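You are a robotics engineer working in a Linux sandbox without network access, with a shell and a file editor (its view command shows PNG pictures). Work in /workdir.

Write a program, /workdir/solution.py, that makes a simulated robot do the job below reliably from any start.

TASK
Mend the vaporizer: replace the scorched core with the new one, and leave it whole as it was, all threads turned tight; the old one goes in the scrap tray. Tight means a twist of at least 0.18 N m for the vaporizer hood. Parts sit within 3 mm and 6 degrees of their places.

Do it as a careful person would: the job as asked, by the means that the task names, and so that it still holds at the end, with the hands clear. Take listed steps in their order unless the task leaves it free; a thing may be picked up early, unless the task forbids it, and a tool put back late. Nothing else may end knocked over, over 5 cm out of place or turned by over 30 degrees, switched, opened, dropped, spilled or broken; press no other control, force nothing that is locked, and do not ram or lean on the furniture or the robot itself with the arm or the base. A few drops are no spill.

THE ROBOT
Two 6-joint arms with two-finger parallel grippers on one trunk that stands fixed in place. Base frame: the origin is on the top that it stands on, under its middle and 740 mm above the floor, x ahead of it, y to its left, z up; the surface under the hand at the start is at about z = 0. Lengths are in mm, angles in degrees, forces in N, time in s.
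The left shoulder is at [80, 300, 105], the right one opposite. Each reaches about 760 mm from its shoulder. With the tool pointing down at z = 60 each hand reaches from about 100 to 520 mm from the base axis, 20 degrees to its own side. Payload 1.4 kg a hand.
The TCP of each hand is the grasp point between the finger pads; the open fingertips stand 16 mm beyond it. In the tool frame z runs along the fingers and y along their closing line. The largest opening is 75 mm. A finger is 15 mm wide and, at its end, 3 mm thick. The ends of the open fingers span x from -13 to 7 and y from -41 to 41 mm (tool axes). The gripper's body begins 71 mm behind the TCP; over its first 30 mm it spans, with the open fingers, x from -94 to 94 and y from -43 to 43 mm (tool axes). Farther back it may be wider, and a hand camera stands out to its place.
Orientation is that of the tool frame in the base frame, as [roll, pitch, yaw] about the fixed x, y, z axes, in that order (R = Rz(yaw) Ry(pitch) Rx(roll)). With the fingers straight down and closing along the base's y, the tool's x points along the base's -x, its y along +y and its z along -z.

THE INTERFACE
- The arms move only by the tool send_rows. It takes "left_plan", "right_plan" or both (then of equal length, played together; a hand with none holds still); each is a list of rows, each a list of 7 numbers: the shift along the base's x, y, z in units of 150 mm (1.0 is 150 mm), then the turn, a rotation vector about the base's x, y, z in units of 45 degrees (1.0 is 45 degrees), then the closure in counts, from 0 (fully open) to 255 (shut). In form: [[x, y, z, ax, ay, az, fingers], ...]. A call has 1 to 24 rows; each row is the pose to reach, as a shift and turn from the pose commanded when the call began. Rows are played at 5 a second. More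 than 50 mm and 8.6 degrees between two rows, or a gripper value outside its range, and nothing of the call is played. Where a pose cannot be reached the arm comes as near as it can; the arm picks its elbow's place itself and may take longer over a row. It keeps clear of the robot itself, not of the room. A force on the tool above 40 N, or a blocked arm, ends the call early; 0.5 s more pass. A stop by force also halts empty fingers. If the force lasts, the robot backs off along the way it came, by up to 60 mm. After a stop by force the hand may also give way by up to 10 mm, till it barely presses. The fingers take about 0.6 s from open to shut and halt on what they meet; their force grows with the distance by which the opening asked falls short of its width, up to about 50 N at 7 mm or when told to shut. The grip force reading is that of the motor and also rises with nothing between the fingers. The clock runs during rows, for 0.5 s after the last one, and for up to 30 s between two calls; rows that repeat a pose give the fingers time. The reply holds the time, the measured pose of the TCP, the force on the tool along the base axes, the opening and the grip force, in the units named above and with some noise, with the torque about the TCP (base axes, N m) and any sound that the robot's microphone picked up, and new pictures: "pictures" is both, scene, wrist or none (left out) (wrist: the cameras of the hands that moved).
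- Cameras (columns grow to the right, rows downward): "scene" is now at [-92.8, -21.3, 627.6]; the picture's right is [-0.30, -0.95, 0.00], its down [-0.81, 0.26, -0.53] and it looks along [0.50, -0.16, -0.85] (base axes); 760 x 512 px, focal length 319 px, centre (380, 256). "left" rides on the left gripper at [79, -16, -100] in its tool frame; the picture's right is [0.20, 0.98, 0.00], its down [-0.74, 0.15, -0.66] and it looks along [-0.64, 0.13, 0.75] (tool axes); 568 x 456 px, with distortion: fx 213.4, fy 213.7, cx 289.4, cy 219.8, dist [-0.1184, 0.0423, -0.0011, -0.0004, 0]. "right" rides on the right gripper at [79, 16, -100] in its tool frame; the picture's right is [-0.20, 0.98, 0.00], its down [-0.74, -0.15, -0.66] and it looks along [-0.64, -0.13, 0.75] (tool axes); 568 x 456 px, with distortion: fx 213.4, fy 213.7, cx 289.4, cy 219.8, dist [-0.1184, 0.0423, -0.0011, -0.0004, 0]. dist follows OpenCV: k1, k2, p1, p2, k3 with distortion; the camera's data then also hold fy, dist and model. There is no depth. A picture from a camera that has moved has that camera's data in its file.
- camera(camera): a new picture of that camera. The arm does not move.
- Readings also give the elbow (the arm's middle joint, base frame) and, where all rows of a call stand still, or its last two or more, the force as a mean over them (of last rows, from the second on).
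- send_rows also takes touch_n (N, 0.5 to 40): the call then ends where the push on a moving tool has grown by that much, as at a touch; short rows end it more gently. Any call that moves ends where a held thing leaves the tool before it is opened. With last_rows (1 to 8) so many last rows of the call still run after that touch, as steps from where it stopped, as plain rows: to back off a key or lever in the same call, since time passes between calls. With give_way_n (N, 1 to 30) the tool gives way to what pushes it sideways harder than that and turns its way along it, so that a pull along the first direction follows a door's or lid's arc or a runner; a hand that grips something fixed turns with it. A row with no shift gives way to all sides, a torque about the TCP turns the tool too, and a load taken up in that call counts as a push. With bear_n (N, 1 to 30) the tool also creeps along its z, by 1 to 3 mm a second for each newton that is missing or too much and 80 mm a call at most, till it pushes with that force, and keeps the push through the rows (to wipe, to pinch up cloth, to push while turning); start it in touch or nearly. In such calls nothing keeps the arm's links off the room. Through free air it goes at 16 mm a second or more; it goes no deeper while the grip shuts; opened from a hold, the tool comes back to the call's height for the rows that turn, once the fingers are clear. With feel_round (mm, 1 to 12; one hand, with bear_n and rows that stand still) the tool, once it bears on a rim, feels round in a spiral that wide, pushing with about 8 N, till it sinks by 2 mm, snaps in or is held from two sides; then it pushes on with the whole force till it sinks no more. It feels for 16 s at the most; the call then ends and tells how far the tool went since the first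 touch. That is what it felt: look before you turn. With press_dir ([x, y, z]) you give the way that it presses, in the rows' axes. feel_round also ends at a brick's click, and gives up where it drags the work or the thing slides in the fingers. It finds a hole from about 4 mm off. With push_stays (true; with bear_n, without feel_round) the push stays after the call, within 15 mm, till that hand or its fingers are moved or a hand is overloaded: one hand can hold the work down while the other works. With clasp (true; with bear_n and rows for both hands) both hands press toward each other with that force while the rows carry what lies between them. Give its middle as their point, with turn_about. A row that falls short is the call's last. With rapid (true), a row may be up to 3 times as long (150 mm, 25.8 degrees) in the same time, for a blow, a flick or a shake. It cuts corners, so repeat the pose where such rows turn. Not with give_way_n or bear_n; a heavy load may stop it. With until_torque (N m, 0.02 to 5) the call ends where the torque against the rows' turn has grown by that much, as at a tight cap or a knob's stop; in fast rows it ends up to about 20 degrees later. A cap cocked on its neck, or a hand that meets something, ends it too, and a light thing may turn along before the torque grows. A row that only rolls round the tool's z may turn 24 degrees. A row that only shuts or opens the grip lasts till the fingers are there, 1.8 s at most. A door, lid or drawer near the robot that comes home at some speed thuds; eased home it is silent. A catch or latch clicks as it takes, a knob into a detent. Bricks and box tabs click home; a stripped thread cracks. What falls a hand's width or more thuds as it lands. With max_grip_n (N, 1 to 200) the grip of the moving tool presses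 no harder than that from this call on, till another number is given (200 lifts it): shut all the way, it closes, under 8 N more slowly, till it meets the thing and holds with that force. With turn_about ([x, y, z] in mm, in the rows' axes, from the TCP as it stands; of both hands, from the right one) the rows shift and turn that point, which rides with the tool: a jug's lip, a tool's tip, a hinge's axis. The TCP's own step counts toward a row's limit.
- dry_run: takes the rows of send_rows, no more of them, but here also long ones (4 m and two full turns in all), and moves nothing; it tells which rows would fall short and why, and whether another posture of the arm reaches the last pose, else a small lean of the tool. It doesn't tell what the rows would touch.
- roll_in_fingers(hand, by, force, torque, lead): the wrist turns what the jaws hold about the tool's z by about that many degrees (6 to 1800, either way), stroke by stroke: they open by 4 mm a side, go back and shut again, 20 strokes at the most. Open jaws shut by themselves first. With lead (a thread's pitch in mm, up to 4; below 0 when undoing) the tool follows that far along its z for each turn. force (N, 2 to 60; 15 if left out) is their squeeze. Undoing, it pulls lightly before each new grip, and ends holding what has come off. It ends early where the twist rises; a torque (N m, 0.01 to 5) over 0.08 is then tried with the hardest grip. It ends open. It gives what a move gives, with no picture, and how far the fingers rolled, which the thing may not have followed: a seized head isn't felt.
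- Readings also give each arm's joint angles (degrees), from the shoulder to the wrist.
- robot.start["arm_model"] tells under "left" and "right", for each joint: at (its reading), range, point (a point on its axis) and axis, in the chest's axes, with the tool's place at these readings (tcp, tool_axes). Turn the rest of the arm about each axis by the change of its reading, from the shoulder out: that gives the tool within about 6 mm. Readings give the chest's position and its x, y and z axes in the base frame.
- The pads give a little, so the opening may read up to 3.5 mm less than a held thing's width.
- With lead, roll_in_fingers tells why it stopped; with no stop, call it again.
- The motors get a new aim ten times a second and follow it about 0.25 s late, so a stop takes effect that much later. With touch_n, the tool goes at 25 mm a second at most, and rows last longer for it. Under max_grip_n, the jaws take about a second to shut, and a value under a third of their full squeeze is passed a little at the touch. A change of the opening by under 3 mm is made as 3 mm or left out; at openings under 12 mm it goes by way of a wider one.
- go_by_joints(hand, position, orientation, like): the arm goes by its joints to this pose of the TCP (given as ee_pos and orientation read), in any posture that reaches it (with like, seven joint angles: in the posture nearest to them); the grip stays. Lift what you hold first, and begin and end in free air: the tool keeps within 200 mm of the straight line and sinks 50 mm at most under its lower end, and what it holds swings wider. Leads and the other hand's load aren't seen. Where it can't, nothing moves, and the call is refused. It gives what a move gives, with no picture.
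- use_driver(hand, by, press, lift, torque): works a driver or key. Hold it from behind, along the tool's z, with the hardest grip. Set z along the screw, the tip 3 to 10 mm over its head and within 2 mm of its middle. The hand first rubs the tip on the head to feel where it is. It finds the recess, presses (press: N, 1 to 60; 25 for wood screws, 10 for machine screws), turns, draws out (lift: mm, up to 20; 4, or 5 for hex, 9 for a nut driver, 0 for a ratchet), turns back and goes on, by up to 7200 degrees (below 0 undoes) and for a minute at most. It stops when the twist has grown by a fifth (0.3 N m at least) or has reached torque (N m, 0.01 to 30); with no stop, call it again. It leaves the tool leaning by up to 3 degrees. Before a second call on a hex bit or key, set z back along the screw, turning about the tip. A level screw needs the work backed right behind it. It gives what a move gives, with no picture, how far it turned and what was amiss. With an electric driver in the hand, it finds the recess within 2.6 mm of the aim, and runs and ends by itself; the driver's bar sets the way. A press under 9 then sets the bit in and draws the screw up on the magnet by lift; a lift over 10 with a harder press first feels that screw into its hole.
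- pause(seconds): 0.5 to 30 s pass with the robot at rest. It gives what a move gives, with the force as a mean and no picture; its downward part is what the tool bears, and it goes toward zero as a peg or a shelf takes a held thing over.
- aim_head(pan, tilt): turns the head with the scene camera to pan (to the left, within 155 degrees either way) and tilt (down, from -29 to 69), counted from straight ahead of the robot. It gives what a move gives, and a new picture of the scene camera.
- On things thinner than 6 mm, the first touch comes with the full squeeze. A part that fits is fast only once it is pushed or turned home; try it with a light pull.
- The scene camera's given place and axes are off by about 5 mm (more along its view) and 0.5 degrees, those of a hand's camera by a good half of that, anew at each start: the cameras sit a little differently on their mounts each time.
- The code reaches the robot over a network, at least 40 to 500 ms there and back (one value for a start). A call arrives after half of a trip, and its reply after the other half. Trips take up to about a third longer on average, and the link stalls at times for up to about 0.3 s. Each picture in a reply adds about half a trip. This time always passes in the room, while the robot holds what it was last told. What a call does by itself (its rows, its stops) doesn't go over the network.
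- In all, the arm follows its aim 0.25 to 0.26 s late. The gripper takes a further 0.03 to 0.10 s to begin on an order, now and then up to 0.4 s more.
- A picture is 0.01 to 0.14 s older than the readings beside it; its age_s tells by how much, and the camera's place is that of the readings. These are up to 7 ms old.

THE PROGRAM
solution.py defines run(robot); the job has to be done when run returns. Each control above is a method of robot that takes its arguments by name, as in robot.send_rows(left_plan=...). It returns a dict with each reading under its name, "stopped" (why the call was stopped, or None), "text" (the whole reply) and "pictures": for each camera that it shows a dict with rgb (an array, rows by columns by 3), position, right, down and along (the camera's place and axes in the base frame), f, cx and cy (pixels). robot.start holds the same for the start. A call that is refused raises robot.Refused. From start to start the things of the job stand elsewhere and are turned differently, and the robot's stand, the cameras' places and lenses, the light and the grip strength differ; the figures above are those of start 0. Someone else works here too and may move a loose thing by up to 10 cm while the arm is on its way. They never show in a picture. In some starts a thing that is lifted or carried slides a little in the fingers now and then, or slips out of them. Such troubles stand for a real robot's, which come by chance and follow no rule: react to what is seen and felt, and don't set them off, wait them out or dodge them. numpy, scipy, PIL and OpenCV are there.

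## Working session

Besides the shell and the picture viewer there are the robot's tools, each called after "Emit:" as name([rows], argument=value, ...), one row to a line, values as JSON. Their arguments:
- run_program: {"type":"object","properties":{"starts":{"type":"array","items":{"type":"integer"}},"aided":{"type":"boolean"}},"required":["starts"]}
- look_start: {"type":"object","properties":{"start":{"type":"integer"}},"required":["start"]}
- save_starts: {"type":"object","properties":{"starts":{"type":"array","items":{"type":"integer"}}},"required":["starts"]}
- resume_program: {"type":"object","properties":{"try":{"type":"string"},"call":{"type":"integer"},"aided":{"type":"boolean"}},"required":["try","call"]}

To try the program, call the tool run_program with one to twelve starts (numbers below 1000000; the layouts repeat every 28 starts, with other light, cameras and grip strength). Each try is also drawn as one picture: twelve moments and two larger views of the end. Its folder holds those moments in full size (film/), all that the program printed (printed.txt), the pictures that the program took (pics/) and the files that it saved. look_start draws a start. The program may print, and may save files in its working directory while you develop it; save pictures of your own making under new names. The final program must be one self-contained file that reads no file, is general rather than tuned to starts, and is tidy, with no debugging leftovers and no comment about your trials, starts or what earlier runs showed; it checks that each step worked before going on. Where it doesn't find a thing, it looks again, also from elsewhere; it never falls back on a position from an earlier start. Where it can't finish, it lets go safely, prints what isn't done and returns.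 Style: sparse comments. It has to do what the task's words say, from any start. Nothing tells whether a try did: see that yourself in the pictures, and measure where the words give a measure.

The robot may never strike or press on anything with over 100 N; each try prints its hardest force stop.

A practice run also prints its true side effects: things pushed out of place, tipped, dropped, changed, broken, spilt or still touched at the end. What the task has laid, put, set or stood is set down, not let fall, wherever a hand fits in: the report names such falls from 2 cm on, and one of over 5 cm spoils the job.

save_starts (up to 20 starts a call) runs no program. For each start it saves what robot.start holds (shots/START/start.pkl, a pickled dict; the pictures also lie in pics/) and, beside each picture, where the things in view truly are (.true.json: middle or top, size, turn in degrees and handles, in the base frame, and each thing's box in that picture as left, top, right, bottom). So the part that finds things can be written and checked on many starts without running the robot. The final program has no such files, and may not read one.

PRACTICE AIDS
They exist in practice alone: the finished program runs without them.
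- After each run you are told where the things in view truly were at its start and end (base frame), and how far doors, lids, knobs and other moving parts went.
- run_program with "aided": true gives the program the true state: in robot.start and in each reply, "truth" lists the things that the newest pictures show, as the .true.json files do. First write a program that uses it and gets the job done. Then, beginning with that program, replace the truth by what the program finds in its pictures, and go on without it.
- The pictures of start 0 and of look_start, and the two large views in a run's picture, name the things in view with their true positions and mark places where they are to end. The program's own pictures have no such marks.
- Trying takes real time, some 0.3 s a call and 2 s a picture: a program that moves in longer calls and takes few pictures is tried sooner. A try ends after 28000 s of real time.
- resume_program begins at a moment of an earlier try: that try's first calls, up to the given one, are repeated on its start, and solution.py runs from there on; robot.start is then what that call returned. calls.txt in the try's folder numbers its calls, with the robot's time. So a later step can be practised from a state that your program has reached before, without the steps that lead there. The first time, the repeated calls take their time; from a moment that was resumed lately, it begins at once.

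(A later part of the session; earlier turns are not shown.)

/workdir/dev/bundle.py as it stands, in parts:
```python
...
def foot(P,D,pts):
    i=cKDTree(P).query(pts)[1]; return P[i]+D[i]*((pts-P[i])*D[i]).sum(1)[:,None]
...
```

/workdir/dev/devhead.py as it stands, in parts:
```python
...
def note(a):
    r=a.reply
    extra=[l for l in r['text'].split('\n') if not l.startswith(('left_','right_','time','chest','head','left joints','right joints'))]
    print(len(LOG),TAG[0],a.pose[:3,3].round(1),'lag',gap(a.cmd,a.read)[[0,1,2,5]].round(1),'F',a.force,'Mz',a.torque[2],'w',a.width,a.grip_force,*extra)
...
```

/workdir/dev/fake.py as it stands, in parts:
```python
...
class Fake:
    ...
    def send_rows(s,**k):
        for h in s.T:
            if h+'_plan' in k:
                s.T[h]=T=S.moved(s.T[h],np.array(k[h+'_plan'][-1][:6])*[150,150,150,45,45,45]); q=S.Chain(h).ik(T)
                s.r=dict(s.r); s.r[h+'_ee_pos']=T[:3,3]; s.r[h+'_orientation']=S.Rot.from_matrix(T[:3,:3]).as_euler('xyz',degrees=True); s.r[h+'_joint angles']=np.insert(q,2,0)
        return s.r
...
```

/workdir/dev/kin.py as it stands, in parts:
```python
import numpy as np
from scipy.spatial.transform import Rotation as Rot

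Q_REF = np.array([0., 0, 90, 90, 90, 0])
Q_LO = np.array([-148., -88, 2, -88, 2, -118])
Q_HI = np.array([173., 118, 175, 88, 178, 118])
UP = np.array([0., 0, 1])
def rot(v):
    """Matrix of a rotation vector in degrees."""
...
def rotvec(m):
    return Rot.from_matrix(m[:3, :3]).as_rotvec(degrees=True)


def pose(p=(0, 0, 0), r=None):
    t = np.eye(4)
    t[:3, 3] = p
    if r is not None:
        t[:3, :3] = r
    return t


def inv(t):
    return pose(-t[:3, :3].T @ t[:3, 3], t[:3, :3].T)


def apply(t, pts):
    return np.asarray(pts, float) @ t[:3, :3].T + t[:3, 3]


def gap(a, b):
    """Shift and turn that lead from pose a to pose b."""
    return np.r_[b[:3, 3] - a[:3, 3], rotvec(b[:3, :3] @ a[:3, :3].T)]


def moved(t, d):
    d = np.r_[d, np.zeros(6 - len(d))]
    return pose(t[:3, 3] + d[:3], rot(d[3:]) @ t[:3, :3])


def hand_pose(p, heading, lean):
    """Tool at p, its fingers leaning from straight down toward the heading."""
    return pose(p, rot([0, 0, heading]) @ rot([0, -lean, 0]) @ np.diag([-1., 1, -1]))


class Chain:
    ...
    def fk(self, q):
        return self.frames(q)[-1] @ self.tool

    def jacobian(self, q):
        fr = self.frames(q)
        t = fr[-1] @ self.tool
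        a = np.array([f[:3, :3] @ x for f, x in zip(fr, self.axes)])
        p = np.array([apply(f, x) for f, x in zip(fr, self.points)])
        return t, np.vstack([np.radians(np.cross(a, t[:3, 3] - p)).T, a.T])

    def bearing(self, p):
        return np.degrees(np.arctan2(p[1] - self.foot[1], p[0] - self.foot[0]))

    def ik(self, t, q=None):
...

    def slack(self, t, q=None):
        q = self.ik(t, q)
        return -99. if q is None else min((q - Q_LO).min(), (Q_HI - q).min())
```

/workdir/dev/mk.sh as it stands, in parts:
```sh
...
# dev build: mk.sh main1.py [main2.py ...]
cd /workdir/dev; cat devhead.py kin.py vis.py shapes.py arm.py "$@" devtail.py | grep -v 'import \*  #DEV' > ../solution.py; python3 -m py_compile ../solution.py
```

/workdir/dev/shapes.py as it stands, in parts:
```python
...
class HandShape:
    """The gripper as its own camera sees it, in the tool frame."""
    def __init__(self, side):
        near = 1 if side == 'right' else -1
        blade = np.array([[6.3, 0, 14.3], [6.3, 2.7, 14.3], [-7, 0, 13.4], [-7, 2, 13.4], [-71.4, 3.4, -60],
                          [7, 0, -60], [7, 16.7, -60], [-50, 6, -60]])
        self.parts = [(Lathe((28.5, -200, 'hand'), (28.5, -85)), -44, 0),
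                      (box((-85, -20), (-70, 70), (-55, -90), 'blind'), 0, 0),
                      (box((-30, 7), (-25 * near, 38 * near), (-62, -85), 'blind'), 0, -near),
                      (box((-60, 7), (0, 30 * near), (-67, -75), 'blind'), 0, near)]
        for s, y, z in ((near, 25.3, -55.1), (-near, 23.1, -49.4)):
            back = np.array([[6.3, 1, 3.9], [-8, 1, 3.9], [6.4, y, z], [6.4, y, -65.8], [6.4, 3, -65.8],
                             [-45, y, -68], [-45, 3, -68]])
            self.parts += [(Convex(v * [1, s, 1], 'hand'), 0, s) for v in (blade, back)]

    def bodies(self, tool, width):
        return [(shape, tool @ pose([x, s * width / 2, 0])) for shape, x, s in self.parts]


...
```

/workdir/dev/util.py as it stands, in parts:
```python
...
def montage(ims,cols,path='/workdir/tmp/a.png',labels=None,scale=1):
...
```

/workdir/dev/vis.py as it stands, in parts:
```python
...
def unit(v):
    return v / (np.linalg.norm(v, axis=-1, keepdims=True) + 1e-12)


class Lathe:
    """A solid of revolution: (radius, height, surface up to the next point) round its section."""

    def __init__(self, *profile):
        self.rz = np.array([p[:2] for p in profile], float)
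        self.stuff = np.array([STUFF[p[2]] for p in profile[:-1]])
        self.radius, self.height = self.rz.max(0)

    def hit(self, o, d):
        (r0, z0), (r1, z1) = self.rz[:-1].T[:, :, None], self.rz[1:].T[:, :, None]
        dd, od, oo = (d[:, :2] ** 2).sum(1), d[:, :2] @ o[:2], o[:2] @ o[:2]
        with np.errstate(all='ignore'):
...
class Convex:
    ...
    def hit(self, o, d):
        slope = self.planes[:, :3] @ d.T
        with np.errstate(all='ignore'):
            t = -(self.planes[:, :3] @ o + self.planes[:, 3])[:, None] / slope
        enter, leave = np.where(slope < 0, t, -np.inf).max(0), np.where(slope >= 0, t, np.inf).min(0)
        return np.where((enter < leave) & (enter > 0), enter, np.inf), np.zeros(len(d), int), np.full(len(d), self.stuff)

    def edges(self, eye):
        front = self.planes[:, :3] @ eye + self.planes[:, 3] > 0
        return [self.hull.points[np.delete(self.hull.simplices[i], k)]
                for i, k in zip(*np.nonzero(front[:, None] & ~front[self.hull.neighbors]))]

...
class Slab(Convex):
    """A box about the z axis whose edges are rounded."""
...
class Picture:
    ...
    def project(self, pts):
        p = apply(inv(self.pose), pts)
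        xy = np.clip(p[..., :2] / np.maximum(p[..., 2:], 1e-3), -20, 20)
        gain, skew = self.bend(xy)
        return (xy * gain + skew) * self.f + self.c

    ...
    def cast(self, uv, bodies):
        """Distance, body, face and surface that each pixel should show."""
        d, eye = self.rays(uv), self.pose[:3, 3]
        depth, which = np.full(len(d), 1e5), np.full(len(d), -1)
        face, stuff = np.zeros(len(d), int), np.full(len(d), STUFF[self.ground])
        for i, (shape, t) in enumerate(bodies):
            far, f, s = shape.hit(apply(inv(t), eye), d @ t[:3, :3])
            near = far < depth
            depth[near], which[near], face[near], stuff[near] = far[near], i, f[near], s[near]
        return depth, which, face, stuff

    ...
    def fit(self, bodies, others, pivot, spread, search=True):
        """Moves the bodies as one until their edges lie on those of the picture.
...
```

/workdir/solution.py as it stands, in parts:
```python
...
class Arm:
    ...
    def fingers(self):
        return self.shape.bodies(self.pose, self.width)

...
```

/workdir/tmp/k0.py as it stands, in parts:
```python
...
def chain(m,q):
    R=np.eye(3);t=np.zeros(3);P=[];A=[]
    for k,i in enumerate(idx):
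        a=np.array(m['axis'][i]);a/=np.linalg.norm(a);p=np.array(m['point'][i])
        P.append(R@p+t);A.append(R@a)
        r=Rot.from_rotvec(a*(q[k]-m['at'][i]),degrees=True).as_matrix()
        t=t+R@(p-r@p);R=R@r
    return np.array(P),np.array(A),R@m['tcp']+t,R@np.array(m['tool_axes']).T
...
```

```bash
cd /workdir/dev && mkdir -p old && cp *.py old/ && python3 - <<'E'
s=open('kin.py').read()
s=s.replace("""def inv(t):
    return pose(-t[:3, :3].T @ t[:3, 3], t[:3, :3].T)


""","").replace("import numpy as np\n","import numpy as np\nfrom numpy.linalg import inv, norm\n")
s=s.replace('''def hand_pose(p, heading, lean):
    """Tool at p, its fingers leaning from straight down toward the heading."""
    return pose(p, rot([0, 0, heading]) @ rot([0, -lean, 0]) @ np.diag([-1., 1, -1]))
''','''def raised(t, by):
    return moved(t, by * UP)


def azimuth(v):
    return np.degrees(np.arctan2(v[1], v[0]))


def wrap(angle):
    return (angle + 180) % 360 - 180


def tilt_of(t):
    return np.degrees(np.arccos(np.clip(t[2, 2], -1, 1)))


def heading_of(t):
    return wrap(azimuth(t[:3, 1]) - 90)


def turned(heading, tilt=0):
    return rot([0, 0, heading]) @ rot([0, tilt, 0])


def hand_pose(p, heading, lean):
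    """The tool with its fingertips round p, leaning from straight down toward the heading."""
    return pose(p, turned(heading, 180 - lean)) @ pose([1, 0, -9])
''')
s=s.replace("return np.degrees(np.arctan2(p[1] - self.foot[1], p[0] - self.foot[0]))","return azimuth(p[:2] - self.foot)")
s=s[:s.index("\n    def slack")]
open('kin.py','w').write(s)

s=open('vis.py').read()
s=s.replace("np.linalg.norm","norm")
s=s.replace("far, f, s = shape.hit(apply(inv(t), eye), d @ t[:3, :3])","far, f, s = shape.hit(apply(inv(t), eye), d @ inv(t)[:3, :3].T)")
s=s.replace('''        self.radius, self.height = self.rz.max(0)
''','''        self.radius, self.height = self.rz.max(0)

    def distance(self, p):
        return box_distance(np.c_[norm(p[:, :2], axis=1) - self.radius, np.maximum(-p[:, 2], p[:, 2] - self.height)])
''')
s=s.replace('''class Lathe:''','''def box_distance(beyond):
    return norm(beyond.clip(0), axis=1) + beyond.max(1).clip(None, 0)


class Lathe:''')
s=s.replace('''
    def edges(self, eye):
        out = []''','''
    def distance(self, p):
        return box_distance(np.abs(p - self.middle) - self.half) - self.bevel

    def edges(self, eye):
        out = []''')
open('vis.py','w').write(s)

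s=open('shapes.py').read()
s=s[:s.index('BLOCK =')].rstrip()+'''

    def balls(self, width):
        """Spheres (x, y, z, radius) that roughly fill the hand."""
        finger = np.array([[3, 1.5, 12, 4], [-5, 1.5, 12, 4], [2, 3, 0, 5], [-14, 2, 0, 5], [0, 5, -15, 7], [-26, 3, -15, 6],
                           [-3, 9, -32, 10], [-38, 4, -32, 8], [-6, 12, -54, 14], [-32, 8, -54, 14], [-60, 4, -54, 9]], float)
        finger[:, 1] += width / 2
        body = [[x, y, -80, 20] for x in (-14, -44, -72) for y in (-25, 0, 25)]
        body += [[-44, 0, -115, 32], [-44, 0, -160, 40], [10, 5 * self.near, -125, 14], [45, 10 * self.near, -120, 14],
                 [85, 17 * self.near, -107, 29]]
        return np.vstack([finger, finger * [1, -1, 1, 1], body])


def lathe(stuff, *profile):
    return Lathe(*[(*p, stuff)[:3] for p in profile])


def core(stuff):
    return lathe(stuff, (0, 0), (10.7, 0), (12, 1.8), (12, 12), (18.5, 12), (18.5, 23), (12, 23), (12, 39.2), (10.7, 41), (0, 41))


BASE = [Slab(70, 65, 1.8, 56.3, 9, 'wood'), Slab(62.1, 57.3, 56.3, 58.2, .2, 'plate'),
        lathe('steel', (21.2, 58.2), (21.2, 73.4), (19.7, 76.1), (14.3, 76.1), (12.8, 74.4), (12.8, 60), (0, 60))]
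TRAY = [Slab(65, 50, 0, 22, 3, 'tray')]
RING = lathe('red', (13.2, 0), (18.6, 0), (18.6, 10), (13.2, 10), (13.2, 0))
CHAMBER = lathe('steel', (0, 9), (13, 9), (13, 0), (18.6, 0), (18.6, 26.1, 'black'), (18.6, 31), (18.6, 34), (14, 34), (14, 14), (0, 14))
CAP = lathe('gold', (0, 0), (11, 0), (12.5, 2), (12.5, 6), (18.5, 6), (18.5, 14.6), (17.1, 16.1), (0, 16.1))
HOOD = lathe('teal', (0, 80), (22, 80), (22, 0), (27, 0), (27, 29.7, 'black'), (27.1, 60.9), (27, 80.4), (21.6, 89), (13, 96), (0, 96))
MOUTH = lathe('black', (0, 0), (6.7, 0), (6.7, 12, 'wood'), (13.3, 12, 'wood'), (13.3, 24.6, 'wood'), (8.1, 24.6), (6.4, 54), (0, 54))
'''
s=s.replace("        near = 1 if side == 'right' else -1","        self.near = near = 1 if side == 'right' else -1")
open('shapes.py','w').write(s)
E
cat > arm.py <<'E'
from shapes import *  #DEV

ROW_UNITS = np.array([150., 150, 150, 45, 45, 45])
LINK_MASSES = [(1, 80, 240, 1.3), (2, 200, 420, 1.), (3, 350, 390, .45), (4, 335, 350, .4), (5, 320, 280, .7)]
LINK_BALLS = [(0, 60, 50, 50), *[(1, 80, z, 45) for z in (105, 170, 235, 300, 369)],
              *[(2, x, 429, 42) for x in (140, 200, 260, 325)], (3, 360, 365, 45)]
# How far each joint trails its command, and where it rests, in degrees.
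DRAG = np.array([.2, .33, .45, .3, .27, .28])
DROOP = np.array([0, -.03, .1, .02, 0, 0])


class Trouble(Exception):
    """The job cannot go on."""


class Mishap(Trouble):
    """A step went wrong and may be tried again."""


class Arm:
    """One arm, with a running estimate of how its true pose differs from its readings."""

    def __init__(self, robot, side):
        self.robot, self.side, self.chain, self.shape = robot, side, Chain(side), HandShape(side)
        self.q, self.play, self.closure = None, 0., 0.
        self.state, self.cov = np.zeros(36), np.eye(36)
        self.take(robot.start)
        self.cmd = self.read.copy()
        self.mount = inv(self.read) @ Picture(robot.start['pictures'][side]).pose

    def take(self, reply):
        self.reply = reply
        get = lambda name: np.array(reply[f'{self.side}_{name}'], float)
        self.read = pose(get('ee_pos'), Rot.from_euler('xyz', get('orientation'), degrees=True).as_matrix())
        self.width, self.twist = float(get('width')), get('torque')[2]
        joints = get('joint angles')[[0, 1, 3, 4, 5, 6]]
        q = self.chain.ik(self.read, joints)
        self.follow(joints if q is None else q)
        self.pose = moved(self.read, self.error(self.q))

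    def follow(self, q):
        if self.q is not None:
            self.play = np.clip(self.play - (q[0] - self.q[0]) / .17, -1, 1)
            keep = np.ones(len(self.state))
            keep[3:12] = np.exp(-.03 - np.abs(q - self.q).max() / 25)
            self.state, self.cov = self.state * keep, self.cov * np.outer(keep, keep) + np.diag(1 - keep ** 2)
        self.q = q

    def error_terms(self, q):
        """The usual error of the reading, and its growth with each unknown: passing errors,
        joint zeros, sag under the arm's weight, play in the first joint and the lengths of the links."""
        frames, (t, j) = self.chain.frames(q), self.chain.jacobian(q)
        load = np.zeros(6)
        for link, x, z, mass in LINK_MASSES:
            centre = apply(frames[link], [x, self.chain.foot[1], z])
            for i, f in enumerate(frames[:link + 1]):
                lever, axis = centre - apply(f, self.chain.points[i]), f[:3, :3] @ self.chain.axes[i]
                load[i] += .00981 * mass * (axis[1] * lever[0] - axis[0] * lever[1])
        shift = np.eye(6)[:, :3]
        terms = np.c_[0 * shift, j * .06, shift * .25, j * [.7, .7, .7, 1.5, 1.5, 1.5],
                      (j * load)[:, 1:5] * [.2, .2, .6, .6], j[:, 4] * np.tanh(load[4] / .05) * .3,
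                      j[:, 0] * self.play * .06, np.kron(np.diag([.5, .3]), t[:3, :3]), shift * 1.5, shift @ frames[2][:3, :3]]
        return j @ (load * [0, .08, .08, .3, 0, 0]) + j[:, 0] * self.play * .16, terms

    def error(self, q):
        usual, terms = self.error_terms(q)
        return usual + terms @ self.state

    def joints_for(self, target, seed=None, margin=.7):
        q = self.chain.ik(target, seed)
        if q is not None:
            q = self.chain.ik(moved(target, -self.error(q)), q)
        return q if q is not None and (q > Q_LO + margin).all() and (q < Q_HI - margin).all() else None

    def balls(self, q, width, load=()):
        frames, hand = self.chain.frames(q), np.vstack([self.shape.balls(width), *load])
        links = [[*apply(frames[i], [x, self.chain.foot[1], z]), r] for i, x, z, r in LINK_BALLS]
        return np.vstack([np.c_[apply(frames[-1] @ self.chain.tool, hand[:, :3]), hand[:, 3]], links])

    def send(self, commands, picture=False, **options):
        """Plays commanded poses; tells whether they ran to their end."""
        for i in range(0, len(commands), 24):
            part = commands[i:i + 24]
            rows = [[*map(float, gap(self.cmd, t) / ROW_UNITS), float(self.closure)] for t in part]
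            extra = {'pictures': 'wrist'} if picture and i + 24 >= len(commands) else {}
            reply = self.robot.send_rows(**{self.side + '_plan': rows}, **extra, **options)
            self.take(reply)
            self.cmd = self.read.copy() if reply['stopped'] or 'out of reach' in reply['text'] else part[-1]
            note(self)  #DEV
            if reply['stopped'] and 'until_torque' not in options:
                raise Mishap(reply['stopped'])
            if reply['stopped']:
                return False
        return True

    def drive(self, path, rest=1, **options):
        """Goes through joint positions, leading each joint by its friction."""
        commands, last, held = [self.cmd], self.q, self.chain.ik(self.cmd, self.q)
        lead = np.zeros(6) if held is None else (held - last + DROOP).clip(-DRAG, DRAG)
        for q in path:
            lead, last = (lead + 5 * (q - last)).clip(-DRAG, DRAG), q
            commands += between(commands[-1], self.chain.fk(q + lead - DROOP), 48, 8.4)
        return self.send(commands[1:] + commands[-1:] * rest, **options)

    def move(self, *targets, step=15., turn=7., **options):
        """Goes through true poses in straight lines."""
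        path = [self.q]
        for a, b in zip((self.pose, *targets), targets):
            for t in between(a, b, step, turn):
                path.append(self.joints_for(t, path[-1]))
                if path[-1] is None:
                    raise Mishap(f'the {self.side} arm cannot reach {t[:3, 3].round()}')
        return self.drive(path[1:], **options)

    def settle(self, target, step=4., within=1.):
        """Goes to a pose, and makes up for what friction has left of the way."""
        self.move(target, step=step)
        for extra in (0, .7, 1.):
            miss = gap(self.pose, target)[:3]
            if norm(miss * [1, 1, .6]) < within:
                return
            self.move(moved(target, (extra * miss).clip(-2, 2)), step=1.5)

    def set_width(self, width, **options):
        self.closure = 255 * (1 - np.clip(width, 0, 75) / 75)
        self.send([self.cmd] * 3, **options)

    def relax(self):
        self.send(between(self.cmd, self.read, 4, 3))

    def picture(self):
        if self.side not in self.reply['pictures']:
            self.send([self.cmd], picture=True)
        pic = Picture(self.reply['pictures'][self.side])
        pic.pose, pic.hand = self.pose @ self.mount, self.shape.bodies(self.pose, self.width)
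        return pic

    def find_mount(self):
        """Finds where the camera sits from how it sees the fingers."""
        pic = self.picture()
        pic.pose, pic.ground = self.mount, 'room'
        motion, found, _ = pic.fit(self.shape.bodies(pose(), self.width), [], self.mount[:3, 3], [3, 3, 3, .35, .35, .35])
        print('   mount', found, (inv(motion) @ self.mount)[:3, 3])  #DEV
        if found > .6:
            self.mount = inv(motion) @ self.mount
        return found > .6

    def sight(self, site, bodies, others, doubt):
        """Corrects the estimate of the arm from bodies that stand on the table at the site,
        which may have shifted and turned by about doubt. Gives the site's new pose."""
        pic, pivot = self.picture(), site[:3, 3] + [0, 0, 80]
        carry = np.eye(6)
        carry[:3, 3:] = np.radians(np.cross(np.eye(3), pivot - self.pose[:3, 3]).T)
        h = -carry @ self.error_terms(self.q)[1]
        h[[0, 1, 5], [0, 1, 2]] = 1
        cov = self.cov.copy()
        cov[[0, 1, 2], [0, 1, 2]] += np.square([doubt, doubt, .7 * doubt])
        spread = h @ cov @ h.T + np.diag([.15, .15, .15, .1, .1, .1]) ** 2
        motion, found, info = pic.fit(bodies, pic.hand + others, pivot, np.linalg.cholesky(spread))
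        seen = np.r_[apply(motion, pivot) - pivot, rotvec(motion)]
        print('   sight', round(found, 2), seen, 'sd', np.sqrt(np.diag(spread)))  #DEV
        if found < .5:
            return None
        gain = cov @ h.T @ inv(spread)
        self.state = self.state + gain @ seen
        self.cov = cov - gain @ (spread - inv(inv(spread) + info)) @ gain.T
        site = moved(site, [*self.state[:2], 0, 0, 0, self.state[2]])
        self.state[:3] = 0
        self.pose = moved(self.read, self.error(self.q))
        return site
E
python3 - <<'E'
s=open('kin.py').read()
s=s.replace('''def raised(t, by):''','''def between(a, b, step, turn):
    d = gap(a, b)
    n = int(max(norm(d[:3]) / step, norm(d[3:]) / turn)) + 1
    return [moved(a, d * i / n) for i in range(1, n + 1)]


def raised(t, by):''')
open('kin.py','w').write(s)
E
cd /workdir; python3 -c "
import sys;sys.path.insert(0,'dev')
from util import *
from arm import *
class R: pass
ims=[]
for n in (2,27,7):
  r=R();r.start=pickle.load(open(f'shots/{n}/start.pkl','rb'))
  p=Picture(r.start['pictures']['scene']);im=cv2.resize(r.start['pictures']['scene']['rgb'],None,fx=3,fy=3,interpolation=cv2.INTER_CUBIC)
  im=(255*(im/255)**.6).astype(np.uint8)
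  a=Arm(r,'right')
  for b in a.balls(a.q,75):
    u=p.project(b[:3])*3;cv2.circle(im,(int(u[0]),int(u[1])),int(3*b[3]*p.f[0]/apply(inv(p.pose),b[:3])[2]),(255,0,255),1)
  u=p.project(a.read[:3,3]+[0,0,90])*3
  ims.append(cv2.getRectSubPix(im,(480,480),(float(u[0]),float(u[1]))))
s,L=load('007_start8');r=R();r.start=s;a=Arm(r,'left');l=L[1];p=Picture(l['r']['pictures']['right']);p.pose=l['pose']@l['mount']
l=L[80];p=Picture(l['r']['pictures']['right']);p.pose=l['pose']@l['mount'];l=L[79];p=Picture(l['r']['pictures']['right']);p.pose=l['pose']@l['mount']
im=cv2.resize(l['r']['pictures']['right']['rgb'],None,fx=2,fy=2,interpolation=cv2.INTER_CUBIC)
for b in a.balls(a.q,75):
    u=p.project(b[:3])*2;cv2.circle(im,(int(u[0]),int(u[1])),int(2*b[3]*p.f[0]/apply(inv(p.pose),b[:3])[2]),(255,0,255),1)
ims[2]=im[::-1,::-1][50:530,:480]
montage(ims,3)
"
```

```text
(no output)
```

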